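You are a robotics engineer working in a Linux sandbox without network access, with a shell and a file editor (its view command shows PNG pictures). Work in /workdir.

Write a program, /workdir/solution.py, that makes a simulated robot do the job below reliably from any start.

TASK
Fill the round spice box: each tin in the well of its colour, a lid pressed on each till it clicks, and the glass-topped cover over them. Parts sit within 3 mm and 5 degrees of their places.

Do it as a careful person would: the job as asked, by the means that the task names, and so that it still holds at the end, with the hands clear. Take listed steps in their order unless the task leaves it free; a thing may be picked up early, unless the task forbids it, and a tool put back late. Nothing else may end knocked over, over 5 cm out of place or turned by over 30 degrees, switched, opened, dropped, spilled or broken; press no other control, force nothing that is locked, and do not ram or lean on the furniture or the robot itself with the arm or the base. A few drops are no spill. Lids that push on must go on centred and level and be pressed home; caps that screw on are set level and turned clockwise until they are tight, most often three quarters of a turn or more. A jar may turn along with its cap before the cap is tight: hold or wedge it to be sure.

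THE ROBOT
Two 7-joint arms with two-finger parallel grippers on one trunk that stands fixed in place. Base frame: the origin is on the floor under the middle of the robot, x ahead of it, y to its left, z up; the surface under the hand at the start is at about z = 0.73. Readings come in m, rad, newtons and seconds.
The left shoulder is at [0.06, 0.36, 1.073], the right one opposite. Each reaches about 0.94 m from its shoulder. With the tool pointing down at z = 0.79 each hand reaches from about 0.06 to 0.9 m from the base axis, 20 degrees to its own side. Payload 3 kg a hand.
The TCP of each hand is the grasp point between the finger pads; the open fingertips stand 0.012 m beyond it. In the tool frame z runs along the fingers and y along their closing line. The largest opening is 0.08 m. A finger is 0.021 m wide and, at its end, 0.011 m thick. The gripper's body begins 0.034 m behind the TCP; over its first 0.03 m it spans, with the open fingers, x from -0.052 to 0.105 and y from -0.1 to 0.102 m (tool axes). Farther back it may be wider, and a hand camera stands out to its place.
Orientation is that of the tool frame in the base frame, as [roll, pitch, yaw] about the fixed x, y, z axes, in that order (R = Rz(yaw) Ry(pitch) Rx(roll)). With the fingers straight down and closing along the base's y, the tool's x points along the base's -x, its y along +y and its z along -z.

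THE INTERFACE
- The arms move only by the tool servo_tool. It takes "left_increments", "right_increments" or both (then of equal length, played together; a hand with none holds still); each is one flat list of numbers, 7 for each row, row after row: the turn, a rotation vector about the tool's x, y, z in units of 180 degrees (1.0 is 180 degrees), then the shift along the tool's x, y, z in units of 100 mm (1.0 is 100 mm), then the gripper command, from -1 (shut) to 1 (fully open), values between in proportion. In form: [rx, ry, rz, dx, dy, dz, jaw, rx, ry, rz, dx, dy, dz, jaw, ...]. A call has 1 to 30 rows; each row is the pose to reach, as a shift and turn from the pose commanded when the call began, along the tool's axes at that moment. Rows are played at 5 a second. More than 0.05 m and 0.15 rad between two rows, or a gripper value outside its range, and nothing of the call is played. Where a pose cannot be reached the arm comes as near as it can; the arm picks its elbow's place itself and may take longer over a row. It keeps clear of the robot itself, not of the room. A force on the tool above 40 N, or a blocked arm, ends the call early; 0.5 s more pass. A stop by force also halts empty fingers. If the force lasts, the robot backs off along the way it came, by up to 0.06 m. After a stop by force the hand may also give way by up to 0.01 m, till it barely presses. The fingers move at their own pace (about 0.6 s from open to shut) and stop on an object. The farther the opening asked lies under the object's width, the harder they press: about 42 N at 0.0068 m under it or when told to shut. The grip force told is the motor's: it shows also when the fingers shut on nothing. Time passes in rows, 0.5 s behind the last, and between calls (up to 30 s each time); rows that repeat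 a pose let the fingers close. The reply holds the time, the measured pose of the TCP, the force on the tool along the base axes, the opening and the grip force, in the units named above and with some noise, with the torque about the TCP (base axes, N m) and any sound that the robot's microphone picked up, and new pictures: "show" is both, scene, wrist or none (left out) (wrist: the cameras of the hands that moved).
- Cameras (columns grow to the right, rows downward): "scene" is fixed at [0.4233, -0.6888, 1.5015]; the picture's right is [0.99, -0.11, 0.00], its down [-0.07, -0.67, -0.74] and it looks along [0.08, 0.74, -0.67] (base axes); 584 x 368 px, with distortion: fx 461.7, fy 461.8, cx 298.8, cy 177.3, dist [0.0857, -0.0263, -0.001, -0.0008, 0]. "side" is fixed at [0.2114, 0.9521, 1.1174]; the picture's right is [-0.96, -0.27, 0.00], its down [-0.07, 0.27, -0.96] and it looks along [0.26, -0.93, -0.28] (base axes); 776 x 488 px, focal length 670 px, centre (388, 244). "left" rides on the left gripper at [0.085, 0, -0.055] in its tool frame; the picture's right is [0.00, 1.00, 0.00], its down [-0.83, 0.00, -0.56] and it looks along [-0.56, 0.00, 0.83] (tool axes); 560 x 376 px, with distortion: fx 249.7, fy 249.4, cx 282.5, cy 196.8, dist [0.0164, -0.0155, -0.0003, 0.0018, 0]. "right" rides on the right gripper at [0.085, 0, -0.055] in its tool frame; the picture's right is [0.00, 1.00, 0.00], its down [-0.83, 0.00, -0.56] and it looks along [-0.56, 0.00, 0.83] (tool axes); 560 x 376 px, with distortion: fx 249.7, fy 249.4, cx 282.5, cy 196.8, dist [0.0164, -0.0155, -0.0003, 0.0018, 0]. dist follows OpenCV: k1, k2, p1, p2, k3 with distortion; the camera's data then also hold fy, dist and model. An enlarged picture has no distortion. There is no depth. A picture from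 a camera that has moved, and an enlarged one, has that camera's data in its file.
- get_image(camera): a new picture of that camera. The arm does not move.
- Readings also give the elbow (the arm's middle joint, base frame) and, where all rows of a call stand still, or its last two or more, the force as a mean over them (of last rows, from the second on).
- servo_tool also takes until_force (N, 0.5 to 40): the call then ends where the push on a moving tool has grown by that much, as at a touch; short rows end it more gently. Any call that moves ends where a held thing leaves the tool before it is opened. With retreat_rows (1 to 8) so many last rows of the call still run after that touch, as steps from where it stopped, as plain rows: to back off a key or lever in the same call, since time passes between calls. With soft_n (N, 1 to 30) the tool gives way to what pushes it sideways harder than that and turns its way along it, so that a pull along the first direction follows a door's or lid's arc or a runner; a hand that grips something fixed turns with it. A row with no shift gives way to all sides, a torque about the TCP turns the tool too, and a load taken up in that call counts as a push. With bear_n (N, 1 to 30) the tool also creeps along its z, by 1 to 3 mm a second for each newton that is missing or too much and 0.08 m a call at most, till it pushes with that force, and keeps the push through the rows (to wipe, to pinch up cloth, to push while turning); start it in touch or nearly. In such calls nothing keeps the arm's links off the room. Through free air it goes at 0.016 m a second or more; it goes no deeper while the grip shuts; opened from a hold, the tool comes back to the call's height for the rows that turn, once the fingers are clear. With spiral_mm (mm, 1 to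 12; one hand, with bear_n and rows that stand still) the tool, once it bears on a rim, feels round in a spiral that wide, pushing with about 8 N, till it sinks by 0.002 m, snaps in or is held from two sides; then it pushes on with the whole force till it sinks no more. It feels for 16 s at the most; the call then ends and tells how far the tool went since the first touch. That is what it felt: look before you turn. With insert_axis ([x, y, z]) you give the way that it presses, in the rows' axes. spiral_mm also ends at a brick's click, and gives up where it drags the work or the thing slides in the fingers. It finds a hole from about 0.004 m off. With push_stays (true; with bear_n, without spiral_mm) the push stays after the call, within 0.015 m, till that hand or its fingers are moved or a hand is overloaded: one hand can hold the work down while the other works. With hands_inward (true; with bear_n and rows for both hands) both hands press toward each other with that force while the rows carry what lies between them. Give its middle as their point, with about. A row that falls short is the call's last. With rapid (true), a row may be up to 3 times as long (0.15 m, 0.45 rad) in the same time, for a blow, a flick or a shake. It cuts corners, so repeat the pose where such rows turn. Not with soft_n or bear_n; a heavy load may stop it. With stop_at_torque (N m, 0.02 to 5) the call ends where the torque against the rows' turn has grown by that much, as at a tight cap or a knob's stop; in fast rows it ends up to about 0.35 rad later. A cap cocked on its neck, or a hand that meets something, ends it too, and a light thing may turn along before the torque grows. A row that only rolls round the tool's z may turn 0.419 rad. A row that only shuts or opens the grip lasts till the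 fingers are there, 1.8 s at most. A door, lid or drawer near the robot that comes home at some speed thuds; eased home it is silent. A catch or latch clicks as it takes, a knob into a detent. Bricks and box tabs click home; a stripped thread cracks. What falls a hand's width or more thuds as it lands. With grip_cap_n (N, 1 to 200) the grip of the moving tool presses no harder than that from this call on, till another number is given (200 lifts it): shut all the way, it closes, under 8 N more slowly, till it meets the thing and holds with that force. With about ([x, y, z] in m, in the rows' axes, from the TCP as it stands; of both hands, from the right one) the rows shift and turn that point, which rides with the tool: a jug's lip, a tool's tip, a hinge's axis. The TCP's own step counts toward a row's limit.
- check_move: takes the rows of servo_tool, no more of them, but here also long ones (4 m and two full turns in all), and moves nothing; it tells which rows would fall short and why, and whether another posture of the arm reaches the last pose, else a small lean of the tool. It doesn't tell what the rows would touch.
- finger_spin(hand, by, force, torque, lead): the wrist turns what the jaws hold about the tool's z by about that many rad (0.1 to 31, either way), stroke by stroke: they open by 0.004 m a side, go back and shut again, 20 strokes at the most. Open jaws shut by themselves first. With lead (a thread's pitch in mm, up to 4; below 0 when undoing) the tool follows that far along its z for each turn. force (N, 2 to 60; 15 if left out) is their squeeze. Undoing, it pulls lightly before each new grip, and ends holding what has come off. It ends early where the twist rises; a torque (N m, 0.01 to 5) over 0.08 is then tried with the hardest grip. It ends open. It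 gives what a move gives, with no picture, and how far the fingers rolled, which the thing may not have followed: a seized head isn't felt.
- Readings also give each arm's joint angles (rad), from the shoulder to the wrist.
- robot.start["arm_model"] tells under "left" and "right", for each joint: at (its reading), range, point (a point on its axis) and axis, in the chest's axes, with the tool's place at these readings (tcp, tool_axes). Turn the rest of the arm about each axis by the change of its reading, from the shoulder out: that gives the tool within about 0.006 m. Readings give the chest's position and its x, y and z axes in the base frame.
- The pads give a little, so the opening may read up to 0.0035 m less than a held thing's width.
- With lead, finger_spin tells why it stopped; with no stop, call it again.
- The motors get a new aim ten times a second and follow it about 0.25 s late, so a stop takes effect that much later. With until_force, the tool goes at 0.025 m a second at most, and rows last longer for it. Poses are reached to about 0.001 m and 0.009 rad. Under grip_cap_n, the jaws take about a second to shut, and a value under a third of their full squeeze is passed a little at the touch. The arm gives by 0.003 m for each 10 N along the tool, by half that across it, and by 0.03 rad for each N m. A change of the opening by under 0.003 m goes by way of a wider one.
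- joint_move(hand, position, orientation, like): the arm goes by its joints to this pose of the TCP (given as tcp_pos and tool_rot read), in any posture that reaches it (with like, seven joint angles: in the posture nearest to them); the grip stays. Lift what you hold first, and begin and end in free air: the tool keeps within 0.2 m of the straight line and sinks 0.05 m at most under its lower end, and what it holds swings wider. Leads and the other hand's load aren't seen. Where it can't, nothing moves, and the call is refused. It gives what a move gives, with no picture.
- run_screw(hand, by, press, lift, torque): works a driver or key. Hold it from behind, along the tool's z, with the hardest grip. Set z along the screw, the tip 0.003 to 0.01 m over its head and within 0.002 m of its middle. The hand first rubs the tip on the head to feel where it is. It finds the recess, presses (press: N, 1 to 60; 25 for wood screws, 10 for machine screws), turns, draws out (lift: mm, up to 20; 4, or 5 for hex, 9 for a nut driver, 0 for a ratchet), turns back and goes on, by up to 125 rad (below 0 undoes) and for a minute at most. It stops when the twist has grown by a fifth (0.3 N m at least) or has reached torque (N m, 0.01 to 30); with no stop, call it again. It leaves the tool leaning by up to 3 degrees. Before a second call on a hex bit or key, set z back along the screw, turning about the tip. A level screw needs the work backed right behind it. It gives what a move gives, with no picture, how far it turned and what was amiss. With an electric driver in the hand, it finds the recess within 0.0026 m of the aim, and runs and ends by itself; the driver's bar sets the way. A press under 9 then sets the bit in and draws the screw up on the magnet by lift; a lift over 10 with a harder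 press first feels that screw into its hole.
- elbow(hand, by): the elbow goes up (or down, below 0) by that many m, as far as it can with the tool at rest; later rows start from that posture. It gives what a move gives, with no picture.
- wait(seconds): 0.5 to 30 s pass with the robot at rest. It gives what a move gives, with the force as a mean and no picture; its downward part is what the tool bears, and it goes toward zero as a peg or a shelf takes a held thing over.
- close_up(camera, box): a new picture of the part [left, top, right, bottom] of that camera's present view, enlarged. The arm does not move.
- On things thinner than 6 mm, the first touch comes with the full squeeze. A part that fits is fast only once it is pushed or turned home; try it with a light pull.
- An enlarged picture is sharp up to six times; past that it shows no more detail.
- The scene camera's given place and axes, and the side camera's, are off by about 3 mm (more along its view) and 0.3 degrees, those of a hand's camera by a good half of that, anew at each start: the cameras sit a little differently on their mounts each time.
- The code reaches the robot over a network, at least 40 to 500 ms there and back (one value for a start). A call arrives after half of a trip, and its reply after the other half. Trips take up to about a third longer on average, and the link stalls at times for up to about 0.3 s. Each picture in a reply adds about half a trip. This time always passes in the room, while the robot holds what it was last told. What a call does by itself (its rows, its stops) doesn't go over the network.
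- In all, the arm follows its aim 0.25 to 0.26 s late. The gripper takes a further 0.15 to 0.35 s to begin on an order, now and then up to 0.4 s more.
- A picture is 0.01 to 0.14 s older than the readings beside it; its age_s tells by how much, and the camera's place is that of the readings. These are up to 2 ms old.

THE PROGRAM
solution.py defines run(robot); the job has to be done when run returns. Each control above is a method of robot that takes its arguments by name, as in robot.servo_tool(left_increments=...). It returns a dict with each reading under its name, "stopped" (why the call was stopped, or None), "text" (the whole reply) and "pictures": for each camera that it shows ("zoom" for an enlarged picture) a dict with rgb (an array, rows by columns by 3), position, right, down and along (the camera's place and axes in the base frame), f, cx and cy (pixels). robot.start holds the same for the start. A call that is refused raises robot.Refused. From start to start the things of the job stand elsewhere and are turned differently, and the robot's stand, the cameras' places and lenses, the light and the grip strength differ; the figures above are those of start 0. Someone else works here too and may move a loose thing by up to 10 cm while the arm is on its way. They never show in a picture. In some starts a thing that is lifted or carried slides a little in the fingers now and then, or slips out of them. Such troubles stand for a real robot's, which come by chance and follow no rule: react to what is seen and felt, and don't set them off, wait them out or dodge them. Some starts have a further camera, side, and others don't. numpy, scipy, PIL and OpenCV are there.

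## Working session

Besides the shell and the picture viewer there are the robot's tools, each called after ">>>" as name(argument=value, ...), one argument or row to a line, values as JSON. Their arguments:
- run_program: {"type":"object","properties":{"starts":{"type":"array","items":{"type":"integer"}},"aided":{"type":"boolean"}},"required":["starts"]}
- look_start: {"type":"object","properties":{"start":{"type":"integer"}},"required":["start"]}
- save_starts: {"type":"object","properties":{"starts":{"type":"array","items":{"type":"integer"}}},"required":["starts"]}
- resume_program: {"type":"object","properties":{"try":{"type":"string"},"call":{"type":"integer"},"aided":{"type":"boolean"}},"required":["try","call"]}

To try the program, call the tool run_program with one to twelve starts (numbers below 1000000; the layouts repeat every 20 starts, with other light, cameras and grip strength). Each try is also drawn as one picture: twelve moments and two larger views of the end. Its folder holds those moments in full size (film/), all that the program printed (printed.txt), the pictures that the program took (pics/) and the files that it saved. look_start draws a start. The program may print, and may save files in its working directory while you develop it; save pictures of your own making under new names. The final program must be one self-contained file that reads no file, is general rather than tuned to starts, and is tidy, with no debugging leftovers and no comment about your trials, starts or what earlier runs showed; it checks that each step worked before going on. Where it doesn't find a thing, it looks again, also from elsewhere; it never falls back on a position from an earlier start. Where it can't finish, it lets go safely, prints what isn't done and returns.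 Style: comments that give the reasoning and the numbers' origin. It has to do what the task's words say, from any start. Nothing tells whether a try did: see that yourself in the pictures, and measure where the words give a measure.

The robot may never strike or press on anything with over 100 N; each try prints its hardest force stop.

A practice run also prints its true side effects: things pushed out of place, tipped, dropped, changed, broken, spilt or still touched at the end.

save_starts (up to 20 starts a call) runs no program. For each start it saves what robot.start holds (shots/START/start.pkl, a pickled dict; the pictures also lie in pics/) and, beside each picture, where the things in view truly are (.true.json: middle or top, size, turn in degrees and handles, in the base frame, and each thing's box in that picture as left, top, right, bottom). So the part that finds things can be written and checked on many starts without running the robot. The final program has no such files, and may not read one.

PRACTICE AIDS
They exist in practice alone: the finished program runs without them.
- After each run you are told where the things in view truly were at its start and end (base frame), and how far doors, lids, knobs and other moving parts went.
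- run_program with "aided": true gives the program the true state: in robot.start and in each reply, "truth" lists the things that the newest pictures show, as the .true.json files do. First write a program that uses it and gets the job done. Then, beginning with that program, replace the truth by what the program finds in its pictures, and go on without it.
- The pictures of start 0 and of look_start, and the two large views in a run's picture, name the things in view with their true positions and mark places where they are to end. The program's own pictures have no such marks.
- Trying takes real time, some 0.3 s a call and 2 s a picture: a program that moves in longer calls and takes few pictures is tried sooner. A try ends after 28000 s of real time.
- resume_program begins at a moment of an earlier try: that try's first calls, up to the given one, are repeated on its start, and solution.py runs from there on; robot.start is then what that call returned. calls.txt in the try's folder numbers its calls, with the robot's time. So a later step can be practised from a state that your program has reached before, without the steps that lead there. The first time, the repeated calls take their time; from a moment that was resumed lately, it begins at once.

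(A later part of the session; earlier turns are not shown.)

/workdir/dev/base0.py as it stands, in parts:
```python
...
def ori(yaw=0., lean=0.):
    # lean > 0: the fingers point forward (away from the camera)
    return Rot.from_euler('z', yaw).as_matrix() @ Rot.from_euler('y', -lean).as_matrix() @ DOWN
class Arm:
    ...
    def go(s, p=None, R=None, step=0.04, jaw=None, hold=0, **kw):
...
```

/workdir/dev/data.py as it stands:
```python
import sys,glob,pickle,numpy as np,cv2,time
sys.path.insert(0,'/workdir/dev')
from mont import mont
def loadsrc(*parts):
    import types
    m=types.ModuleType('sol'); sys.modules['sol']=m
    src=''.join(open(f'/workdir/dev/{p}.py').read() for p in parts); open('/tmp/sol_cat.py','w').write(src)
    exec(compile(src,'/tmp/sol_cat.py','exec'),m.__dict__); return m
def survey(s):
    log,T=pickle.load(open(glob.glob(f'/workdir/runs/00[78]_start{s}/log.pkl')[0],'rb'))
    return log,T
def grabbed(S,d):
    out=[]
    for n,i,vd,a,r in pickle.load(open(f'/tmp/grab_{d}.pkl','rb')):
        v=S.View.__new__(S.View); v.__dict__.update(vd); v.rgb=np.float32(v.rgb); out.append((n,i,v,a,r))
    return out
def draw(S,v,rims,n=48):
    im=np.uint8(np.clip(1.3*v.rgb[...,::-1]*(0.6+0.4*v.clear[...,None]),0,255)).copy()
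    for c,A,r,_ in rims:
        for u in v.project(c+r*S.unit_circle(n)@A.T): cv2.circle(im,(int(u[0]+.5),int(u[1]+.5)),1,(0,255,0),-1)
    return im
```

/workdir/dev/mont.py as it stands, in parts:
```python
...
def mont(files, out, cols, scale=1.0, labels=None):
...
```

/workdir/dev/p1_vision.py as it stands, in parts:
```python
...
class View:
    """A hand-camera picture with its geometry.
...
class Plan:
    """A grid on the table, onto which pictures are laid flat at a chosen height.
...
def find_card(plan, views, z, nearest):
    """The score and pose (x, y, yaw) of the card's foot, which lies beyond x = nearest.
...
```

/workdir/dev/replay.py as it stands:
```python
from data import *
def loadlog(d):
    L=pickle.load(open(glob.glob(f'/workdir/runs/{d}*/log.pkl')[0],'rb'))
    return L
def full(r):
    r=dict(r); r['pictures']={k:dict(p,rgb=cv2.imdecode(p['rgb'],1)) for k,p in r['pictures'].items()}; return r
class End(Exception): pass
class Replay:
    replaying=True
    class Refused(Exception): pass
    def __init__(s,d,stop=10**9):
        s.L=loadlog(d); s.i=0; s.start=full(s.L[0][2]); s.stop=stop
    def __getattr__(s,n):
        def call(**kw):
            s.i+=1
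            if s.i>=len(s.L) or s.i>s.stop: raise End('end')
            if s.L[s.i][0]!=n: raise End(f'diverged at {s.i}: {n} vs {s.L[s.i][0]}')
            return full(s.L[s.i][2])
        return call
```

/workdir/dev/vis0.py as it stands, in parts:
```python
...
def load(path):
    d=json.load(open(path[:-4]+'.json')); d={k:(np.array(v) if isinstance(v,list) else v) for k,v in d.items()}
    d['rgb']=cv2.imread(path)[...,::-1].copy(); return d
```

>>> run_program(
  starts=[64,72,75,65,68,63],
)

```text
start 64: the program ran to its end; ended at 742 s after 303 calls; force stops 0; side effects: none; picture: runs/016_start64/film.png
truly, at the start (base frame, m): round spice block middle [0.405, -0.029, 0.745], turned -92.0 degrees; green cardamom tin middle [0.513, 0.132, 0.752], turned -9.0 degrees; red cloves tin middle [0.569, 0.228, 0.752], turned -108.0 degrees; yellow ginger tin middle [0.277, 0.222, 0.752], turned -153.0 degrees; blue cinnamon tin middle [0.652, 0.252, 0.752], turned -140.0 degrees; white pepper tin middle [0.373, 0.143, 0.752], turned 51.0 degrees; purple fennel tin middle [0.37, 0.231, 0.752], turned -74.0 degrees; black nutmeg tin middle [0.448, 0.233, 0.752], turned -71.0 degrees; glass-topped cover middle [0.392, -0.271, 0.768], turned -89.0 degrees; window lid middle [0.601, 0.139, 0.736], turned 88.0 degrees; window lid middle [0.565, 0.06, 0.736], turned 76.0 degrees; window lid middle [0.575, -0.021, 0.736], turned 96.0 degrees; window lid middle [0.573, -0.104, 0.736], turned 83.0 degrees; window lid middle [0.59, -0.18, 0.736], turned 83.0 degrees; window lid middle [0.578, -0.261, 0.736], turned 71.0 degrees; window lid middle [0.581, -0.37, 0.736], turned 151.0 degrees
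truly, at the end (base frame, m): round spice block middle [0.405, -0.029, 0.745], turned -92.0 degrees; green cardamom tin middle [0.404, -0.029, 0.764], turned -8.0 degrees; red cloves tin middle [0.402, -0.097, 0.764], turned -73.0 degrees; yellow ginger tin middle [0.462, -0.064, 0.764], turned 167.0 degrees; blue cinnamon tin middle [0.464, 0.003, 0.764], turned -140.0 degrees; white pepper tin middle [0.407, 0.039, 0.764], turned 21.0 degrees; purple fennel tin middle [0.347, 0.007, 0.764], turned -108.0 degrees; black nutmeg tin middle [0.344, -0.06, 0.764], turned -71.0 degrees; glass-topped cover middle [0.404, -0.028, 0.79], turned -89.0 degrees; window lid middle [0.404, -0.029, 0.784], turned 58.0 degrees; window lid middle [0.407, 0.039, 0.784], turned 106.0 degrees; window lid middle [0.347, 0.007, 0.784], turned 67.0 degrees; window lid middle [0.464, 0.003, 0.784], turned 98.0 degrees; window lid middle [0.344, -0.06, 0.784], turned 113.0 degrees; window lid middle [0.462, -0.064, 0.784], turned 36.0 degrees; window lid middle [0.402, -0.097, 0.784], turned -179.0 degrees
troubles 1 calls 304 pictures 61 real 905s cpu 108s

start 72: the program ran to its end; ended at 885 s after 413 calls; force stops 0; side effects: none; picture: runs/016_start72/film.png
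truly, at the start (base frame, m): round spice block middle [0.574, 0.063, 0.745], turned -87.0 degrees; green cardamom tin middle [0.554, 0.229, 0.752], turned 143.0 degrees; red cloves tin middle [0.876, 0.284, 0.752], turned -159.0 degrees; yellow ginger tin middle [0.437, 0.354, 0.752], turned -68.0 degrees; blue cinnamon tin middle [0.637, 0.248, 0.752], turned -161.0 degrees; white pepper tin middle [0.482, 0.23, 0.752], turned -86.0 degrees; purple fennel tin middle [0.546, 0.337, 0.752], turned 138.0 degrees; black nutmeg tin middle [0.712, 0.372, 0.752], turned 138.0 degrees; glass-topped cover middle [0.564, -0.173, 0.768], turned 0.0 degrees; window lid middle [0.779, 0.284, 0.736], turned 29.0 degrees; window lid middle [0.737, 0.16, 0.736], turned 79.0 degrees; window lid middle [0.73, 0.088, 0.736], turned 90.0 degrees; window lid middle [0.739, -0.031, 0.736], turned 102.0 degrees; window lid middle [0.729, -0.133, 0.736], turned 137.0 degrees; window lid middle [0.848, -0.263, 0.736], turned 113.0 degrees; window lid middle [0.724, -0.229, 0.736], turned 78.0 degrees
truly, at the end (base frame, m): round spice block middle [0.574, 0.063, 0.745], turned -87.0 degrees; green cardamom tin middle [0.574, 0.063, 0.764], turned 143.0 degrees; red cloves tin middle [0.577, -0.004, 0.764], turned -139.0 degrees; yellow ginger tin middle [0.635, 0.033, 0.764], turned -103.0 degrees; blue cinnamon tin middle [0.63, 0.1, 0.764], turned -161.0 degrees; white pepper tin middle [0.571, 0.131, 0.764], turned -75.0 degrees; purple fennel tin middle [0.513, 0.095, 0.764], turned 103.0 degrees; black nutmeg tin middle [0.517, 0.026, 0.764], turned 139.0 degrees; glass-topped cover middle [0.574, 0.063, 0.79], turned 0.0 degrees; window lid middle [0.574, 0.063, 0.784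], turned 4.0 degrees; window lid middle [0.571, 0.131, 0.784], turned 84.0 degrees; window lid middle [0.63, 0.1, 0.784], turned 65.0 degrees; window lid middle [0.513, 0.095, 0.784], turned 77.0 degrees; window lid middle [0.635, 0.033, 0.784], turned 106.0 degrees; window lid middle [0.577, -0.004, 0.784], turned 109.0 degrees; window lid middle [0.517, 0.026, 0.784], turned 52.0 degrees
troubles 6 calls 414 pictures 104 real 1254s cpu 222s

start 75: the program ran to its end; ended at 1337 s after 539 calls; force stops 0; side effects: none; picture: runs/016_start75/film.png
truly, at the start (base frame, m): round spice block middle [0.467, 0.071, 0.745], turned -89.0 degrees; green cardamom tin middle [0.46, 0.24, 0.752], turned 80.0 degrees; red cloves tin middle [0.619, 0.345, 0.752], turned -82.0 degrees; yellow ginger tin middle [0.38, 0.355, 0.752], turned -131.0 degrees; blue cinnamon tin middle [0.54, 0.256, 0.752], turned -172.0 degrees; white pepper tin middle [0.369, 0.236, 0.752], turned -86.0 degrees; purple fennel tin middle [0.782, 0.311, 0.752], turned 102.0 degrees; black nutmeg tin middle [0.518, 0.341, 0.752], turned -60.0 degrees; glass-topped cover middle [0.454, -0.171, 0.768], turned -89.0 degrees; window lid middle [0.622, 0.272, 0.736], turned 73.0 degrees; window lid middle [0.625, 0.178, 0.736], turned 73.0 degrees; window lid middle [0.626, 0.08, 0.736], turned 102.0 degrees; window lid middle [0.622, 0.002, 0.736], turned 98.0 degrees; window lid middle [0.628, -0.072, 0.736], turned 81.0 degrees; window lid middle [0.625, -0.178, 0.736], turned -36.0 degrees; window lid middle [0.762, -0.258, 0.736], turned 25.0 degrees
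truly, at the end (base frame, m): round spice block middle [0.467, 0.071, 0.745], turned -89.0 degrees; green cardamom tin middle [0.467, 0.072, 0.764], turned 82.0 degrees; red cloves tin middle [0.469, 0.003, 0.764], turned -47.0 degrees; yellow ginger tin middle [0.526, 0.039, 0.764], turned -167.0 degrees; blue cinnamon tin middle [0.525, 0.108, 0.764], turned -169.0 degrees; white pepper tin middle [0.465, 0.14, 0.764], turned -85.0 degrees; purple fennel tin middle [0.408, 0.104, 0.764], turned 102.0 degrees; black nutmeg tin middle [0.409, 0.036, 0.764], turned -60.0 degrees; glass-topped cover middle [0.467, 0.072, 0.79], turned -90.0 degrees; window lid middle [0.467, 0.072, 0.784], turned 103.0 degrees; window lid middle [0.465, 0.14, 0.784], turned -17.0 degrees; window lid middle [0.525, 0.108, 0.784], turned 78.0 degrees; window lid middle [0.408, 0.104, 0.784], turned 98.0 degrees; window lid middle [0.526, 0.039, 0.784], turned 50.0 degrees; window lid middle [0.409, 0.036, 0.784], turned -1.0 degrees; window lid middle [0.469, 0.003, 0.784], turned 60.0 degrees
Not seen: tin
Not seen: tin
Not seen: tin
Not seen: tin
Not seen: tin
troubles 7 calls 540 pictures 155 real 1709s cpu 362s

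start 65: the program ran to its end; ended at 461 s after 179 calls; force stops 0; side effects: none; picture: runs/016_start65/film.png
truly, at the start (base frame, m): round spice block middle [0.502, 0.04, 0.745], turned -87.0 degrees; green cardamom tin middle [0.502, 0.197, 0.752], turned -109.0 degrees; red cloves tin middle [0.811, 0.253, 0.752], turned 10.0 degrees; yellow ginger tin middle [0.424, 0.309, 0.752], turned 114.0 degrees; blue cinnamon tin middle [0.601, 0.199, 0.752], turned -88.0 degrees; white pepper tin middle [0.422, 0.231, 0.752], turned 146.0 degrees; purple fennel tin middle [0.514, 0.284, 0.752], turned -96.0 degrees; black nutmeg tin middle [0.662, 0.295, 0.752], turned -62.0 degrees; glass-topped cover middle [0.479, -0.216, 0.768], turned 172.0 degrees; window lid middle [0.682, 0.192, 0.736], turned 96.0 degrees; window lid middle [0.661, 0.109, 0.736], turned 82.0 degrees; window lid middle [0.658, 0.034, 0.736], turned 95.0 degrees; window lid middle [0.673, -0.062, 0.736], turned 91.0 degrees; window lid middle [0.662, -0.146, 0.736], turned -125.0 degrees; window lid middle [0.824, -0.261, 0.736], turned 172.0 degrees; window lid middle [0.664, -0.292, 0.736], turned 120.0 degrees
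truly, at the end (base frame, m): round spice block middle [0.502, 0.04, 0.745], turned -87.0 degrees; green cardamom tin middle [0.502, 0.041, 0.764], turned -109.0 degrees; red cloves tin middle [0.888, 0.276, 0.752], turned 10.0 degrees; yellow ginger tin middle [0.563, 0.011, 0.764], turned 54.0 degrees; blue cinnamon tin middle [0.559, 0.078, 0.764], turned -89.0 degrees; white pepper tin middle [0.422, 0.231, 0.752], turned 146.0 degrees; purple fennel tin middle [0.514, 0.284, 0.752], turned -96.0 degrees; black nutmeg tin middle [0.662, 0.295, 0.752], turned -62.0 degrees; glass-topped cover middle [0.479, -0.216, 0.768], turned 172.0 degrees; window lid middle [0.682, 0.192, 0.736], turned 96.0 degrees; window lid middle [0.661, 0.109, 0.736], turned 82.0 degrees; window lid middle [0.658, 0.034, 0.736], turned 95.0 degrees; window lid middle [0.673, -0.062, 0.736], turned 91.0 degrees; window lid middle [0.662, -0.146, 0.736], turned -125.0 degrees; window lid middle [0.824, -0.261, 0.736], turned 172.0 degrees; window lid middle [0.664, -0.292, 0.736], turned 120.0 degrees
Not done: the white tin, the purple tin, the black tin, the red tin, the lid of the green tin, the lid of the blue tin, the lid of the white tin, the lid of the purple tin, the lid of the black tin, the lid of the red tin, the lid of the yellow tin, the cover
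troubles 5 calls 180 pictures 62 real 726s cpu 164s

start 68: the program ran to its end; ended at 836 s after 364 calls; force stops 0; side effects: none; picture: runs/016_start68/film.png
truly, at the start (base frame, m): round spice block middle [0.56, -0.054, 0.745], turned -89.0 degrees; green cardamom tin middle [0.684, 0.206, 0.752], turned 177.0 degrees; red cloves tin middle [0.76, 0.201, 0.752], turned 51.0 degrees; yellow ginger tin middle [0.453, 0.206, 0.752], turned -154.0 degrees; blue cinnamon tin middle [0.637, 0.1, 0.752], turned -90.0 degrees; white pepper tin middle [0.417, 0.105, 0.752], turned -9.0 degrees; purple fennel tin middle [0.608, 0.215, 0.752], turned 168.0 degrees; black nutmeg tin middle [0.534, 0.112, 0.752], turned -147.0 degrees; glass-topped cover middle [0.554, -0.29, 0.768], turned -93.0 degrees; window lid middle [0.724, 0.123, 0.736], turned -89.0 degrees; window lid middle [0.742, 0.031, 0.736], turned 96.0 degrees; window lid middle [0.73, -0.056, 0.736], turned 84.0 degrees; window lid middle [0.71, -0.132, 0.736], turned 86.0 degrees; window lid middle [0.733, -0.23, 0.736], turned 118.0 degrees; window lid middle [0.719, -0.374, 0.736], turned -120.0 degrees; window lid middle [0.847, -0.357, 0.736], turned 164.0 degrees
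truly, at the end (base frame, m): round spice block middle [0.56, -0.054, 0.745], turned -89.0 degrees; green cardamom tin middle [0.56, -0.055, 0.764], turned 177.0 degrees; red cloves tin middle [0.561, -0.123, 0.764], turned 91.0 degrees; yellow ginger tin middle [0.62, -0.088, 0.764], turned 173.0 degrees; blue cinnamon tin middle [0.619, -0.019, 0.764], turned -90.0 degrees; white pepper tin middle [0.56, 0.014, 0.764], turned -9.0 degrees; purple fennel tin middle [0.501, -0.022, 0.764], turned 133.0 degrees; black nutmeg tin middle [0.502, -0.09, 0.764], turned -148.0 degrees; glass-topped cover middle [0.56, -0.055, 0.79], turned -93.0 degrees; window lid middle [0.56, -0.055, 0.784], turned -119.0 degrees; window lid middle [0.56, 0.014, 0.784], turned 12.0 degrees; window lid middle [0.619, -0.019, 0.784], turned 58.0 degrees; window lid middle [0.501, -0.022, 0.784], turned 110.0 degrees; window lid middle [0.62, -0.088, 0.784], turned 88.0 degrees; window lid middle [0.561, -0.123, 0.784], turned -150.0 degrees; window lid middle [0.502, -0.09, 0.784], turned 139.0 degrees
troubles 4 calls 365 pictures 86 real 1115s cpu 163s

start 63: the program ran to its end; ended at 702 s after 327 calls; force stops 0; side effects: none; picture: runs/016_start63/film.png
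truly, at the start (base frame, m): round spice block middle [0.388, 0.035, 0.745], turned -84.0 degrees; green cardamom tin middle [0.407, 0.236, 0.752], turned -116.0 degrees; red cloves tin middle [0.644, 0.275, 0.752], turned -10.0 degrees; yellow ginger tin middle [0.319, 0.289, 0.752], turned -113.0 degrees; blue cinnamon tin middle [0.493, 0.197, 0.752], turned -87.0 degrees; white pepper tin middle [0.309, 0.199, 0.752], turned -65.0 degrees; purple fennel tin middle [0.403, 0.308, 0.752], turned -89.0 degrees; black nutmeg tin middle [0.518, 0.275, 0.752], turned -65.0 degrees; glass-topped cover middle [0.402, -0.223, 0.768], turned -86.0 degrees; window lid middle [0.585, 0.193, 0.736], turned 102.0 degrees; window lid middle [0.556, 0.111, 0.736], turned 88.0 degrees; window lid middle [0.587, 0.041, 0.736], turned 94.0 degrees; window lid middle [0.555, -0.034, 0.736], turned 100.0 degrees; window lid middle [0.581, -0.299, 0.736], turned -116.0 degrees; window lid middle [0.576, -0.143, 0.736], turned 95.0 degrees; window lid middle [0.685, -0.284, 0.736], turned 49.0 degrees
truly, at the end (base frame, m): round spice block middle [0.388, 0.035, 0.745], turned -84.0 degrees; green cardamom tin middle [0.388, 0.036, 0.764], turned -116.0 degrees; red cloves tin middle [0.395, -0.033, 0.764], turned 31.0 degrees; yellow ginger tin middle [0.45, 0.007, 0.764], turned -138.0 degrees; blue cinnamon tin middle [0.444, 0.075, 0.764], turned -87.0 degrees; white pepper tin middle [0.382, 0.103, 0.764], turned -90.0 degrees; purple fennel tin middle [0.327, 0.063, 0.764], turned -118.0 degrees; black nutmeg tin middle [0.333, -0.004, 0.764], turned -65.0 degrees; glass-topped cover middle [0.402, -0.223, 0.768], turned -86.0 degrees; window lid middle [0.388, 0.036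, 0.784], turned 78.0 degrees; window lid middle [0.382, 0.103, 0.784], turned 139.0 degrees; window lid middle [0.444, 0.075, 0.784], turned 74.0 degrees; window lid middle [0.327, 0.063, 0.784], turned 70.0 degrees; window lid middle [0.581, -0.299, 0.736], turned -116.0 degrees; window lid middle [0.45, 0.007, 0.784], turned 71.0 degrees; window lid middle [0.685, -0.284, 0.736], turned 49.0 degrees
Not done: the lid of the black tin, the lid of the red tin, the cover
troubles 5 calls 328 pictures 81 real 990s cpu 165s
```

```bash
cd /workdir/runs; for s in 64 72 75 65 68 63; do echo == $s; grep -B2 -h "TROUBLE\|HEARD" 016_start$s/notes.txt | grep -v "^--" | cut -c1-170; done
```

```text
== 64
290 #109 load [-0.89 -0.23 -0.60] -0.00 1.00
290 #109 block fits 0.71 0.56
290 #109 TROUBLE the block is no longer where it was
== 72
187 #86 seen [-1.06 0.35]
187 #86 shade red [0.15 -0.03 0.00]
191 #88 TROUBLE the hand touched something beside a tin
325 #155 shade white [-0.05 0.12 0.09]
331 #158 gripped [0.56 -0.89 -6.24] 44.60
333 #159 TROUBLE the tin slipped out of the left hand
414 #195 grip lid None [0.779 0.285] left [0.000 0.000] 13.15 0
417 #197 seen [0.78 -0.78]
422 #199 TROUBLE the hand touched something beside a lid
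643 #310 grip lid None [0.848 -0.262] right [40.00 11.46] 7.98 0.09
648 #312 seen [0.34 -1.65]
652 #314 TROUBLE the hand touched something beside a lid
682 #334 grip lid None [0.848 -0.262] right [40.00 11.46] 8.33 0.09
709 #336 seen [0.30 -1.92]
714 #338 TROUBLE the hand touched something beside a lid
743 #358 grip lid None [0.848 -0.262] right [40.00 11.46] 8.33 0.09
770 #360 seen [0.30 -1.95]
775 #362 TROUBLE the hand touched something beside a lid
== 75
234 #87   press True False [-0.35 0.13 0.43] [-0.50 1.00 1.10]
237 #90 grip tin blue [0.541 0.257] left [0.000 0.000] 11.01 0
241 #92 TROUBLE a tin is no longer where it was seen
538 #210 seen [4.57 0.21]
538 #210 shade purple [0.06 0.14 0.11]
540 #211 TROUBLE the hand touched something beside a tin
600 #232 seen [4.73 -2.82]
600 #232 shade purple [0.11 0.25 -0.06]
602 #233 TROUBLE the hand touched something beside a tin
719 #273 seen [4.79 1.81]
719 #273 shade purple [0.10 0.22 -0.09]
724 #275 TROUBLE the hand touched something beside a tin
950 #374 seen [0.53 -0.68]
958 #377 gripped [-1.18 0.98 1.04] 49.70
962 #379 TROUBLE the right arm fell short
1038 #408 seen [0.97 -0.96]
1045 #411 gripped [0.32 -0.33 4.32] 49.70
1050 #413 TROUBLE the right arm fell short
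1205 #485 grip lid None [0.764 -0.255] right [55.00 0.00] 8.32 0
1211 #487 seen [-1.40 -3.03]
1213 #488 TROUBLE the hand touched something beside a lid
== 65
200 #88 gripped [-0.40 -0.47 -3.28] 44.50
206 #91 load [4.75 0.03 0.49] -4.28 0.76
206 #91 TROUBLE a tin has tipped in the fingers
254 #116 tin 4 [0.92, 0.69, 0.67, 0.65, 0.47]
286 #118 grip tin red [0.811 0.260] left [-75.00 17.19] 11.25 0
290 #120 TROUBLE a tin is no longer where it was seen
317 #138 tin 4 [0.88, 0.73, 0.62, 0.58]
317 #139 grip tin red [0.890 0.276] left [10.00 11.46] 2.66 0.96
317 #139 TROUBLE the left hand has no clear way
372 #157 tin 4 [0.9, 0.7, 0.67, 0.6, 0.47]
372 #158 grip tin red [0.890 0.279] left [15.00 11.46] 2.41 0.99
372 #158 TROUBLE the left hand has no clear way
427 #176 tin 4 [0.93, 0.76, 0.67, 0.48]
427 #177 grip tin red [0.890 0.276] left [10.00 11.46] 2.66 0.96
427 #177 TROUBLE the left hand has no clear way
== 68
171 #70 shade yellow [-0.08 -0.03 -0.00]
178 #73 gripped [0.85 0.28 -5.58] 44.50
180 #74 TROUBLE the tin slipped out of the left hand
537 #246 grip lid None [0.847 -0.360] right [55.00 0.00] 8.94 0.83
543 #248 seen [-0.10 1.28]
548 #250 TROUBLE the hand touched something beside a lid
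582 #270 grip lid None [0.847 -0.358] right [60.00 0.00] 13.00 0.82
608 #272 seen [-0.31 -0.41]
614 #274 TROUBLE the hand touched something beside a lid
648 #294 grip lid None [0.847 -0.358] right [60.00 0.00] 13.00 0.82
675 #296 seen [-0.06 -0.05]
682 #298 TROUBLE the hand touched something beside a lid
== 63
450 #224 grip lid None [0.688 -0.283] right [50.00 0.00] 8.62 0
454 #226 seen [-2.24 -2.38]
459 #228 TROUBLE the hand touched something beside a lid
486 #248 grip lid None [0.686 -0.283] right [50.00 0.00] 9.65 0
513 #250 seen [-0.91 -2.59]
518 #252 TROUBLE the hand touched something beside a lid
544 #272 grip lid None [0.686 -0.283] right [50.00 0.00] 9.65 0
571 #274 seen [-0.64 -2.35]
576 #276 TROUBLE the hand touched something beside a lid
603 #296 grip lid None [0.686 -0.283] right [50.00 0.00] 9.65 0
630 #298 seen [-0.79 -2.53]
635 #300 TROUBLE the hand touched something beside a lid
663 #320 grip lid None [0.686 -0.283] right [50.00 0.00] 9.65 0
690 #322 seen [-0.56 -2.41]
696 #324 TROUBLE the hand touched something beside a lid
```

```bash
cd /workdir/dev; cat > t17.py <<'E'
from replay import *
from scipy.spatial.transform import Rotation as Rot
np.set_printoptions(suppress=True,precision=3,linewidth=200)
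for d in sorted(glob.glob(f'/workdir/runs/{sys.argv[1]}_*')):
    L=pickle.load(open(d+'/log.pkl','rb'))
    for l in open(d+'/notes.txt'):
        if 'edges' in l: e=l.split()[3:]
        if 'touched' in l or 'fell short' in l or 'stopped in' in l:
            n=int(l.split()[1][1:]); c,k,r=L[n]; h='left' if 'left_increments' in k else 'right'
            R=Rot.from_euler('xyz',r[h+'_tool_rot']).as_matrix(); yaw=np.arctan2(-R[0,1],R[1,1])
            print(d[-2:],n,h[0],'p',np.array(r[h+'_tcp_pos'])-[0,0,0.73],'yaw %.0f lean %.0f'%(np.degrees(yaw),-np.degrees(np.arcsin(R[2,0]))),'F',r[h+'_contact_force'],'M',r[h+'_moment'],'q',np.round(r[h+'_joint angles'],1),e, r['text'].split('\n')[-1][:28] if 'short' not in l else r['text'].split('\n')[-1][50:])
E
python3 t17.py 016
```

```text
63 228 r p [ 0.686 -0.286  0.037] yaw 50 lean -0 F [0.1, -0.5, -0.9] M [0.01, 0.0, -0.01] q [-0.   0.7  0.2  1.9 -0.2  0.6 -0.6] ['206.00', '-355.00'] stopped in row 4 (right hand
63 252 r p [ 0.684 -0.286  0.03 ] yaw 50 lean -0 F [0.3, 0.9, -0.1] M [0.01, 0.01, -0.03] q [-0.1  0.7  0.2  1.9 -0.3  0.6 -0.6] ['206.00', '-355.00'] stopped in row 6 (right hand
63 276 r p [ 0.685 -0.285  0.029] yaw 50 lean -0 F [-0.7, 0.2, 0.2] M [0.01, 0.0, -0.01] q [-0.1  0.8  0.3  1.9 -0.3  0.6 -0.5] ['206.00', '-355.00'] stopped in row 6 (right hand
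63 300 r p [ 0.686 -0.286  0.023] yaw 50 lean 0 F [-0.8, 0.1, -0.7] M [0.02, 0.0, -0.01] q [-0.2  0.8  0.3  1.8 -0.4  0.6 -0.5] ['206.00', '-355.00'] stopped in row 7 (right hand
63 324 r p [ 0.685 -0.286  0.02 ] yaw 50 lean -0 F [0.5, 0.5, 0.0] M [0.0, -0.01, 0.01] q [-0.2  0.8  0.4  1.8 -0.5  0.6 -0.5] ['206.00', '-355.00'] stopped in row 8 (right hand
68 250 r p [ 0.847 -0.358  0.04 ] yaw 55 lean -0 F [0.1, -0.3, -0.5] M [-0.03, -0.03, 0.01] q [-0.1  1.2  0.1  0.9 -0.1  1.1 -0.9] ['206.00', '-376.00'] stopped in row 3 (right hand
68 274 r p [ 0.847 -0.358  0.024] yaw 60 lean -0 F [0.5, 0.6, 0.2] M [-0.01, -0.03, -0.01] q [-0.1  1.3  0.2  0.8 -0.2  1.1 -1. ] ['206.00', '-376.00'] stopped in row 7 (right hand
68 298 r p [ 0.847 -0.358  0.019] yaw 60 lean 1 F [-0.5, -0.3, -0.1] M [0.01, -0.02, -0.01] q [-0.2  1.3  0.3  0.8 -0.3  1.  -0.9] ['206.00', '-376.00'] stopped in row 8 (right hand
72 88 l p [0.877 0.284 0.042] yaw -55 lean 15 F [0.5, 0.1, 0.0] M [-0.03, 0.01, 0.02] q [-0.1  1.3  0.3  0.8 -0.1  0.9 -0.9] ['201.00', '-324.00'] stopped in row 8 (left hand)
72 199 l p [0.781 0.285 0.017] yaw -0 lean 0 F [-0.4, 0.0, 0.4] M [-0.02, -0.02, -0.01] q [ 0.3  1.  -0.3  1.4  0.3  0.8 -0.1] ['201.00', '-324.00'] stopped in row 8 (left hand)
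72 314 r p [ 0.848 -0.264  0.032] yaw 40 lean 12 F [-0.4, -0.4, 0.7] M [-0.01, -0.02, 0.02] q [ 0.1  1.2 -0.1  1.1  0.2  0.7 -0.7] ['201.00', '-324.00'] stopped in row 5 (right hand
72 338 r p [ 0.848 -0.264  0.026] yaw 40 lean 11 F [0.1, 0.0, -0.2] M [0.01, 0.0, 0.0] q [ 0.1  1.2  0.1  1.1  0.1  0.7 -0.7] ['201.00', '-324.00'] stopped in row 7 (right hand
72 362 r p [ 0.849 -0.265  0.019] yaw 40 lean 12 F [0.5, -0.3, -0.4] M [0.03, -0.02, -0.01] q [ 0.   1.2  0.1  1.1 -0.   0.7 -0.6] ['201.00', '-324.00'] stopped in row 8 (right hand
75 211 l p [0.782 0.312 0.075] yaw -70 lean -0 F [0.4, 0.3, -0.4] M [-0.02, -0.01, 0.0] q [ 0.4  0.9 -0.4  1.4  0.4  0.9 -1.4] ['214.00', '-347.00'] stopped in row 6 (left hand)
75 233 l p [0.783 0.312 0.081] yaw -65 lean 0 F [0.0, -1.0, 0.8] M [-0.01, -0.03, 0.01] q [ 2.6 -1.2 -2.2  1.4 -1.   1.1 -0.6] ['214.00', '-347.00'] stopped in row 5 (left hand)
75 275 l p [0.782 0.311 0.048] yaw -70 lean 0 F [0.3, 0.4, 0.1] M [-0.01, -0.03, -0.01] q [ 2.4 -1.5 -1.9  1.3 -1.4  1.3 -0.6] ['214.00', '-347.00'] stopped in row 6 (left hand)
75 379 r p [0.413 0.101 0.108] yaw -25 lean -3 F [0.9, -0.5, -1.3] M [-0.01, -0.02, 0.03] q [ 2.9 -1.3 -1.8  2.  -1.4  1.3  2.1] ['214.00', '-347.00'] 0, 0.0, 1.0]]
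75 413 r p [0.414 0.102 0.111] yaw -25 lean -3 F [0.0, 0.3, -0.3] M [-0.03, -0.01, 0.03] q [ 2.9 -1.3 -1.8  2.  -1.4  1.3  2.1] ['214.00', '-347.00'] 0, 0.0, 1.0]]
75 488 r p [ 0.763 -0.258  0.064] yaw 55 lean -0 F [-0.1, -0.6, 0.2] M [0.0, 0.0, 0.01] q [ 2.5 -1.5 -1.8  1.4 -1.4  1.3 -0.3] ['214.00', '-347.00'] stopped in row 8 (right hand
```

```bash
cd /workdir/runs; ls 012_start15/film 012_start15/pics 016_start63/film; cd ../dev; cat mont.py; python3 - <<'E'
from replay import *
S=loadsrc('p0_head','p1_vision','p2_motion','p3_job','p9_dev')
for d in ('016_start63','016_start68','016_start75'):
    L=loadlog(d); V=[]; out=[]
    for n,(c,k,r) in enumerate(L):
        if c=='get_image':
            V.append(S.View(full(r)['pictures'][k['camera']],np.zeros(6),0.08))
            if n>8 and (len(V)-2)%8==0:
                plan=S.Plan((0.45,-0.5),(1.0,0.5),0.0015); sc,p=S.find_card(plan,V[-8:],0.73,0.5); out.append(f'#{n} {sc:.2f} {p.round(3)}')
    print(d,*out,sep='\n  ')
E
```

```text
012_start15/film:
00_0s.png
01_7s.png
02_12s.png
03_17s.png
04_23s.png
05_30s.png
06_30s.png
07_35s.png
08_37s.png
09_43s.png
10_49s.png
11_49s.png

012_start15/pics:
000_left.json
000_left.png
000_right.json
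000_right.png
000_scene.json
000_scene.png
000_side.json
000_side.png
029_scene.json
029_scene.png

016_start63/film:
00_0s.png
01_27s.png
02_59s.png
03_108s.png
04_142s.png
05_185s.png
06_231s.png
07_288s.png
08_357s.png
09_443s.png
10_568s.png
11_702s.png
import cv2, numpy as np, sys
def mont(files, out, cols, scale=1.0, labels=None):
    ims=[cv2.imread(f) if isinstance(f,str) else f for f in files]
    ims=[cv2.resize(i,None,fx=scale,fy=scale,interpolation=cv2.INTER_AREA if scale<1 else cv2.INTER_CUBIC) for i in ims]
    h=max(i.shape[0] for i in ims); w=max(i.shape[1] for i in ims)
    rows=(len(ims)+cols-1)//cols
    M=np.zeros((rows*h,cols*w,3),np.uint8)
    for k,i in enumerate(ims):
        r,c=divmod(k,cols); M[r*h:r*h+i.shape[0],c*w:c*w+i.shape[1]]=i
        if labels: cv2.putText(M,str(labels[k]),(c*w+4,r*h+16),0,0.55,(0,255,255),1,cv2.LINE_AA)
    cv2.imwrite(out,M)
016_start63
  #25 0.85 [ 0.642 -0.005 -0.026]
  #247 0.86 [ 0.642 -0.006 -0.017]
  #271 0.86 [ 0.645 -0.002 -0.026]
  #295 0.84 [ 0.645 -0.005 -0.017]
  #319 0.86 [ 0.645 -0.003 -0.009]
016_start68
  #24 0.89 [ 0.791 -0.081 -0.017]
  #93 0.89 [ 0.791 -0.078 -0.017]
  #269 0.89 [ 0.792 -0.08  -0.009]
  #293 0.89 [ 0.792 -0.08  -0.009]
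  #317 0.93 [ 0.792 -0.078 -0.009]
016_start75
  #25 0.94 [0.681 0.037 0.   ]
  #55 0.90 [0.681 0.039 0.   ]
  #73 0.91 [0.683 0.037 0.   ]
  #110 0.94 [0.681 0.037 0.   ]
  #128 0.94 [0.681 0.039 0.   ]
  #146 0.89 [0.681 0.042 0.   ]
  #229 0.90 [0.684 0.036 0.   ]
  #252 0.93 [ 0.684  0.031 -0.009]
  #270 0.90 [ 0.684  0.033 -0.009]
  #294 0.88 [ 0.686  0.031 -0.009]
  #405 0.92 [ 0.686  0.03  -0.009]
  #439 0.93 [ 0.686  0.028 -0.009]
  #507 0.87 [ 0.687  0.03  -0.009]
```

```bash
cd /workdir; cat dev/base0.py > solution.py; cat >> solution.py <<'E'
def run(robot):
    import io,contextlib
    A=Arm(robot,'left'); out=[]
    with contextlib.redirect_stdout(io.StringIO()):
        A.go([0.66,0.42,0.95],ori(0),hold=1,jaw=0.058)
        for tilt in (0,0.15,0.35):
            for yaw in (-90,-75,-60,-45,-30,-15,0,15,30,45,60,75,90)[::1 if tilt!=0.15 else -1]:
                R=Rot.from_euler('y',-tilt).as_matrix()@ori(np.radians(yaw))
                x0=0.885-0.052*np.cos(np.radians(yaw))-0.103*abs(np.sin(np.radians(yaw)))
                A.go([min(x0,A.cp[0]),0.42,0.90],A.cR); A.go([x0-0.01,0.42,0.90],R,hold=1)
                r=A.go([x0+0.07,0.42,0.90],R,step=0.003,until_force=3)
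                out.append((tilt,yaw,A.p[0],bool(r['stopped']),*(A.R.T@[1,0,0])))
                A.go([x0-0.015,0.42,0.90],R)
    np.savetxt('map.txt',out,fmt='%.4f')
E
```

```text
(no output)
```

>>> run_program(
  starts=[15],
)

```text
start 15: the program ran to its end; ended at 280 s after 157 calls; force stops 0; side effects: none; picture: runs/017_start15/film.png
truly, at the start (base frame, m): round spice block middle [0.467, 0.071, 0.745], turned -89.0 degrees; green cardamom tin middle [0.46, 0.24, 0.752], turned 80.0 degrees; red cloves tin middle [0.619, 0.345, 0.752], turned -82.0 degrees; yellow ginger tin middle [0.38, 0.355, 0.752], turned -131.0 degrees; blue cinnamon tin middle [0.54, 0.256, 0.752], turned -172.0 degrees; white pepper tin middle [0.369, 0.236, 0.752], turned -86.0 degrees; purple fennel tin middle [0.782, 0.311, 0.752], turned 102.0 degrees; black nutmeg tin middle [0.518, 0.341, 0.752], turned -60.0 degrees; glass-topped cover middle [0.454, -0.171, 0.768], turned -89.0 degrees; window lid middle [0.622, 0.272, 0.736], turned 73.0 degrees; window lid middle [0.625, 0.178, 0.736], turned 73.0 degrees; window lid middle [0.626, 0.08, 0.736], turned 102.0 degrees; window lid middle [0.622, 0.002, 0.736], turned 98.0 degrees; window lid middle [0.628, -0.072, 0.736], turned 81.0 degrees; window lid middle [0.625, -0.178, 0.736], turned -36.0 degrees; window lid middle [0.762, -0.258, 0.736], turned 25.0 degrees
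truly, at the end (base frame, m): round spice block middle [0.467, 0.071, 0.745], turned -89.0 degrees; green cardamom tin middle [0.46, 0.24, 0.752], turned 80.0 degrees; red cloves tin middle [0.619, 0.345, 0.752], turned -82.0 degrees; yellow ginger tin middle [0.38, 0.355, 0.752], turned -131.0 degrees; blue cinnamon tin middle [0.54, 0.256, 0.752], turned -172.0 degrees; white pepper tin middle [0.369, 0.236, 0.752], turned -86.0 degrees; purple fennel tin middle [0.782, 0.311, 0.752], turned 102.0 degrees; black nutmeg tin middle [0.518, 0.341, 0.752], turned -60.0 degrees; glass-topped cover middle [0.454, -0.171, 0.768], turned -89.0 degrees; window lid middle [0.622, 0.272, 0.736], turned 73.0 degrees; window lid middle [0.625, 0.178, 0.736], turned 73.0 degrees; window lid middle [0.626, 0.08, 0.736], turned 102.0 degrees; window lid middle [0.622, 0.002, 0.736], turned 98.0 degrees; window lid middle [0.628, -0.072, 0.736], turned 81.0 degrees; window lid middle [0.625, -0.178, 0.736], turned -36.0 degrees; window lid middle [0.762, -0.258, 0.736], turned 25.0 degrees
```

```bash
cd /workdir/runs/017_start15; python3 -c "
import numpy as np
m=np.loadtxt('map.txt')
for t in (0,0.15,0.35):
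    q=m[m[:,0]==t]; q=q[np.argsort(q[:,1])]; print(t,' '.join(f'{int(r[1])}:{(0.8965-r[2])*1000:.0f}'+('' if r[3] else '?') for r in q))
"
```

```text
0 -90:104 -75:102 -60:99 -45:89 -30:77 -15:64 0:52 15:68 30:80 45:91 60:101 75:105 90:108
0.15 -90:91 -75:95 -60:92 -45:83 -30:68 -15:51 0:41 15:55 30:68 45:83 60:93 75:95 90:95
0.35 -90:79 -75:83 -60:81 -45:72 -30:57 -15:37 0:30 15:39 30:57 45:73 60:81 75:83 90:79
```

```bash
cd /workdir/dev; cat > t18.py <<'E'
from replay import *
np.set_printoptions(suppress=True,precision=2,linewidth=200)
for d in sorted(glob.glob(f'/workdir/runs/{sys.argv[1]}_*')):
    L=pickle.load(open(d+'/log.pkl','rb'))
    for h in('left','right'):
        Q=np.array([[n,*r[h+'_joint angles'],r[h+'_elbow'][2]] for n,(c,k,r) in enumerate(L) if h+'_increments' in k and c=='servo_tool'])
        print(d[-2:],h,'max|q1| %.1f max|q3| %.1f max|q5| %.1f min elbow z %.2f'%(abs(Q[:,1]).max(),abs(Q[:,3]).max(),abs(Q[:,5]).max(),Q[:,8].min()),'first>1.6:',Q[abs(Q[:,1])>1.6][:1,0])
if len(sys.argv)>2:
    L=loadlog(sys.argv[2]); h=sys.argv[3]; last=np.zeros(3)
    for n,(c,k,r) in enumerate(L[:int(sys.argv[4])]):
        if h+'_increments' in k and c=='servo_tool' and np.linalg.norm(r[h+'_tcp_pos']-last)>0.1: last=np.array(r[h+'_tcp_pos']); print(n,last,np.round(r[h+'_joint angles'],1),np.array(r[h+'_elbow']))
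E
python3 t18.py 016 016_start75 right 135; python3 t18.py 011; grep -n "tin [0-9]\|turn" ../runs/016_start75/notes.txt | cut -c1-220 | head -20
```

```text
63 left max|q1| 1.7 max|q3| 1.0 max|q5| 0.9 min elbow z 1.24 first>1.6: [307.]
63 right max|q1| 0.9 max|q3| 0.9 max|q5| 0.5 min elbow z 1.20 first>1.6: []
64 left max|q1| 1.2 max|q3| 0.7 max|q5| 0.5 min elbow z 1.23 first>1.6: []
64 right max|q1| 0.8 max|q3| 0.5 max|q5| 0.5 min elbow z 1.25 first>1.6: []
65 left max|q1| 2.9 max|q3| 2.1 max|q5| 1.0 min elbow z 1.16 first>1.6: [145.]
65 right max|q1| 0.8 max|q3| 0.7 max|q5| 0.5 min elbow z 1.23 first>1.6: []
68 left max|q1| 0.9 max|q3| 0.5 max|q5| 0.3 min elbow z 1.13 first>1.6: []
68 right max|q1| 0.7 max|q3| 0.6 max|q5| 0.5 min elbow z 1.07 first>1.6: []
72 left max|q1| 1.2 max|q3| 0.9 max|q5| 0.7 min elbow z 1.07 first>1.6: []
72 right max|q1| 1.2 max|q3| 0.7 max|q5| 0.5 min elbow z 1.11 first>1.6: []
75 left max|q1| 2.8 max|q3| 2.4 max|q5| 1.6 min elbow z 1.07 first>1.6: [231.]
75 right max|q1| 2.9 max|q3| 2.0 max|q5| 1.6 min elbow z 1.06 first>1.6: [226.]
2 [ 0.52 -0.09  1.03] [ 0.4 -0.   0.1  2.2  0.   1.   0.5] [ 0.13 -0.32  1.39]
3 [ 0.36 -0.52  1.03] [-0.  -0.7 -0.4  2.8 -0.3  1.  -0.2] [-0.08 -0.39  1.37]
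6 [ 0.42 -0.25  1.03] [ 0.3 -0.3 -0.   2.5  0.1  1.3  0.2] [ 0.05 -0.37  1.4 ]
10 [ 0.36 -0.52  1.03] [-0.  -0.7 -0.4  2.8 -0.3  1.  -0.2] [-0.08 -0.39  1.37]
17 [ 0.64 -0.21  1.03] [ 0.3  0.4 -0.1  1.6  0.1  1.4  0.2] [ 0.24 -0.31  1.33]
20 [0.59 0.   1.03] [ 0.6  0.5 -0.   1.5  0.2  1.5  0.5] [ 0.24 -0.24  1.31]
22 [0.4  0.07 1.03] [0.7 0.2 0.1 2.  0.2 1.2 0.7] [ 0.15 -0.27  1.37]
24 [ 0.42 -0.19  1.03] [ 0.5 -0.2 -0.1  2.4  0.1  1.3  0.4] [ 0.07 -0.36  1.4 ]
26 [0.49 0.07 0.89] [0.7 0.6 0.  1.7 0.3 1.3 0.6] [ 0.25 -0.21  1.29]
32 [ 0.36 -0.52  1.03] [-0.1 -0.7 -0.4  2.8 -0.3  1.  -0.3] [-0.07 -0.38  1.37]
47 [ 0.67 -0.17  1.03] [ 0.3  0.5 -0.   1.4  0.   1.5 -0.1] [ 0.28 -0.29  1.3 ]
50 [0.62 0.04 1.03] [0.5 0.7 0.1 1.1 0.  1.6 0.3] [ 0.29 -0.21  1.26]
52 [0.43 0.11 1.03] [0.7 0.4 0.1 1.7 0.1 1.4 0.5] [ 0.19 -0.23  1.34]
54 [ 0.45 -0.15  1.03] [ 0.5 -0.1 -0.   2.2  0.   1.3  0.1] [ 0.1  -0.34  1.4 ]
58 [ 0.36 -0.52  1.03] [ 0.  -0.7 -0.5  2.8 -0.4  1.  -0.2] [-0.09 -0.41  1.36]
65 [ 0.61 -0.18  1.03] [ 0.4  0.3 -0.1  1.7  0.1  1.4  0.3] [ 0.22 -0.3   1.35]
68 [0.56 0.03 1.03] [ 0.6  0.4 -0.   1.5  0.2  1.4  0.6] [ 0.23 -0.24  1.32]
70 [0.37 0.1  1.03] [0.8 0.2 0.1 1.9 0.2 1.2 0.8] [ 0.15 -0.26  1.38]
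72 [ 0.39 -0.16  1.03] [ 0.6 -0.3 -0.1  2.5  0.1  1.2  0.5] [ 0.05 -0.37  1.4 ]
74 [ 0.36 -0.52  1.03] [ 0.1 -0.7 -0.6  2.7 -0.4  1.1 -0.1] [-0.09 -0.43  1.35]
102 [ 0.63 -0.21  1.03] [ 0.5  0.3 -0.3  1.7  0.2  1.4  0.4] [ 0.22 -0.3   1.35]
105 [ 0.57 -0.01  1.03] [ 0.7  0.4 -0.2  1.6  0.3  1.3  0.8] [ 0.22 -0.25  1.34]
107 [0.39 0.07 1.03] [ 0.9  0.1 -0.1  2.1  0.3  1.1  1. ] [ 0.13 -0.28  1.38]
109 [ 0.4  -0.2   1.03] [ 0.7 -0.3 -0.3  2.5  0.1  1.2  0.7] [ 0.05 -0.4   1.4 ]
113 [ 0.36 -0.52  1.03] [ 0.2 -0.8 -0.7  2.7 -0.5  1.1 -0. ] [-0.1  -0.46  1.34]
120 [ 0.68 -0.25  1.03] [ 0.6  0.5 -0.6  1.5  0.3  1.5 -0. ] [ 0.27 -0.27  1.31]
123 [ 0.63 -0.04  1.03] [ 0.8  0.6 -0.4  1.4  0.3  1.5  0.3] [ 0.25 -0.21  1.3 ]
125 [0.44 0.03 1.03] [ 1.1  0.2 -0.4  1.9  0.3  1.3  0.6] [ 0.14 -0.26  1.37]
127 [ 0.46 -0.23  1.03] [ 0.9 -0.2 -0.6  2.3 -0.   1.3  0.3] [ 0.1  -0.39  1.39]
131 [ 0.36 -0.52  1.03] [ 0.4 -0.9 -0.8  2.7 -0.6  1.2  0. ] [-0.11 -0.49  1.32]
43 left max|q1| 2.9 max|q3| 2.5 max|q5| 1.7 min elbow z 1.10 first>1.6: [68.]
43 right max|q1| 1.1 max|q3| 0.6 max|q5| 0.5 min elbow z 1.24 first>1.6: []
44 left max|q1| 2.6 max|q3| 1.5 max|q5| 1.7 min elbow z 1.27 first>1.6: [66.]
44 right max|q1| 0.8 max|q3| 0.3 max|q5| 0.3 min elbow z 1.35 first>1.6: []
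45 left max|q1| 0.8 max|q3| 0.4 max|q5| 0.2 min elbow z 1.15 first>1.6: []
45 right max|q1| 0.8 max|q3| 0.7 max|q5| 0.3 min elbow z 1.12 first>1.6: []
52 left max|q1| 1.1 max|q3| 1.0 max|q5| 0.6 min elbow z 1.22 first>1.6: []
52 right max|q1| 1.1 max|q3| 0.8 max|q5| 0.7 min elbow z 1.21 first>1.6: []
55 left max|q1| 1.7 max|q3| 1.2 max|q5| 1.7 min elbow z 1.19 first>1.6: [310.]
55 right max|q1| 1.2 max|q3| 0.7 max|q5| 0.6 min elbow z 1.19 first>1.6: []
59 left max|q1| 0.9 max|q3| 0.4 max|q5| 0.3 min elbow z 1.18 first>1.6: []
59 right max|q1| 0.6 max|q3| 0.5 max|q5| 0.4 min elbow z 1.21 first>1.6: []
5:84 #38 block 0.84 [467.00 71.00 547.36] turn [1.69 5.66 5.65 6.42 5.17 5.09] tins [0.12 0.15 0.08 0.18 0.23 0.13 0.13] lids [0.01 -0.01 -0.03 0.04 0.04 -0.02 -0.01]
8:84 #38 tin 7 [0.87, 0.71, 0.71, 0.7, 0.64, 0.62]
9:139 #55 block 0.84 [467.00 71.00 547.36] turn [1.60 5.69 5.83 6.57 5.32 5.14] tins [0.12 0.14 0.10 0.24 0.24 0.10 0.17] lids [-0.03 -0.04 0.00 -0.01 0.05 -0.03 -0.02]
12:139 #55 tin 7 [0.73, 0.73, 0.67, 0.65, 0.64, 0.62]
13:188 #73 block 0.84 [467.00 71.00 547.36] turn [1.73 5.78 5.85 6.62 5.24 5.11] tins [0.15 0.13 0.11 0.12 0.17 0.10 0.07] lids [0.01 0.02 -0.02 -0.03 0.01 0.01 -0.01]
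16:188 #73 tin 7 [0.82, 0.66, 0.65, 0.64, 0.63, 0.62, 0.45]
29:269 #110 block 0.80 [467.00 71.00 547.46] turn [1.61 5.61 5.66 6.49 5.22 5.13] tins [0.42 0.15 0.11 0.16 0.23 0.11 0.11] lids [0.16 0.03 -0.07 -0.02 0.04 -0.02 0.00]
32:269 #110 tin 6 [0.86, 0.74, 0.73, 0.66, 0.64]
33:326 #128 block 0.82 [467.00 72.50 547.46] turn [1.66 5.33 5.41 6.25 5.19 5.13] tins [0.73 0.11 0.03 0.15 0.29 0.13 0.14] lids [0.31 0.00 -0.06 0.03 -0.17 -0.04 -0.01]
36:326 #128 tin 6 [0.83, 0.78, 0.71, 0.7, 0.65]
37:380 #146 block 0.80 [467.00 72.50 547.46] turn [1.66 5.50 5.43 6.31 5.13 5.16] tins [0.58 0.06 0.04 0.09 0.18 0.19 0.17] lids [0.26 -0.01 -0.00 -0.04 0.00 0.01 0.02]
40:380 #146 tin 6 [0.72, 0.66, 0.66, 0.62, 0.61, 0.49]
85:569 #229 block 0.66 [467.00 72.50 547.41] turn [2.48 5.15 5.19 6.16 5.23 5.08] tins [0.58 0.57 0.06 0.14 0.64 0.54 0.44] lids [0.26 0.35 -0.08 -0.02 0.25 0.31 0.26]
88:569 #229 tin 2 [0.81, 0.46]
93:633 #252 block 0.69 [467.00 72.50 547.41] turn [2.68 5.10 5.18 6.17 5.21 4.99] tins [0.66 0.62 0.11 0.18 0.61 0.60 0.47] lids [0.33 0.36 0.05 -0.07 0.25 0.38 0.22]
96:633 #252 tin 2 [0.83]
97:687 #270 block 0.68 [467.00 72.50 547.41] turn [2.51 5.17 5.38 6.17 5.19 5.02] tins [0.60 0.57 0.08 0.15 0.65 0.61 0.50] lids [0.25 0.34 -0.01 -0.00 0.28 0.37 0.27]
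100:687 #270 tin 2 [0.81, 0.47]
105:756 #294 block 0.68 [467.00 72.50 547.41] turn [2.46 5.09 5.10 6.11 5.10 5.10] tins [0.58 0.62 0.05 0.09 0.67 0.64 0.51] lids [0.25 0.36 0.03 -0.04 0.30 0.40 0.30]
108:756 #294 tin 2 [0.71, 0.49]
```

```bash
cd /workdir/dev; sed -n '/grip tin red/,/TROUBLE a tin has/p' ../runs/016_start65/notes.txt | head -8; grep -A12 "grip tin red" ../runs/016_start72/notes.txt | tail -13;  python3 - <<'E'
from replay import *
ims=[];labs=[]
for d,ns in (('016_start65',(85,91,95)),('016_start72',(110,115,116,117))):
    L=loadlog(d)
    for n in range(min(ns)-2,max(ns)+3):
        if L[n][0]=='close_up': ims.append(np.uint8(np.clip(full(L[n][2])['pictures']['zoom']['rgb'][...,::-1]*1.4,0,255))); labs.append(f'{d[-2:]} {n}')
mont(ims[:6],'m0.png',3,0.8,labs[:6])
E
```

```text
188 #83 grip tin red [0.812 0.252] left [-70.00 17.19] 4.37 0
193 #85 seen [-3.64 7.09]
193 #85 shade red [-0.26 0.04 0.08]
200 #88 gripped [-0.40 -0.47 -3.28] 44.50
206 #91 load [4.75 0.03 0.49] -4.28 0.76
206 #91 TROUBLE a tin has tipped in the fingers
286 #118 grip tin red [0.811 0.260] left [-75.00 17.19] 11.25 0
290 #120 TROUBLE a tin is no longer where it was seen
237 #108 grip tin red [0.878 0.284] left [-55.00 14.32] 7.89 0.82
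241 #110 seen [-1.24 0.63]
241 #110 shade red [0.19 -0.03 -0.12]
247 #113 gripped [-1.12 -0.33 -3.48] 44.40
253 #116 load [0.53 0.15 -0.83] 0.66 0.77
253 #116 block fits 0.70 0.43
253 #116 block [0.75 0.96 0.95]
256 #118   miss [-0.91 -0.30] 
258 #119   miss [-0.61 0.30] 
264 #120   press True False [-0.29 0.40 0.43] [0.40 0.50 0.00]
266 #123 grip tin black [0.713 0.372] left [0.000 0.000] 49.87 0
270 #125 seen [-0.10 0.30]
270 #125 shade black [-0.03 0.07 0.24]
```

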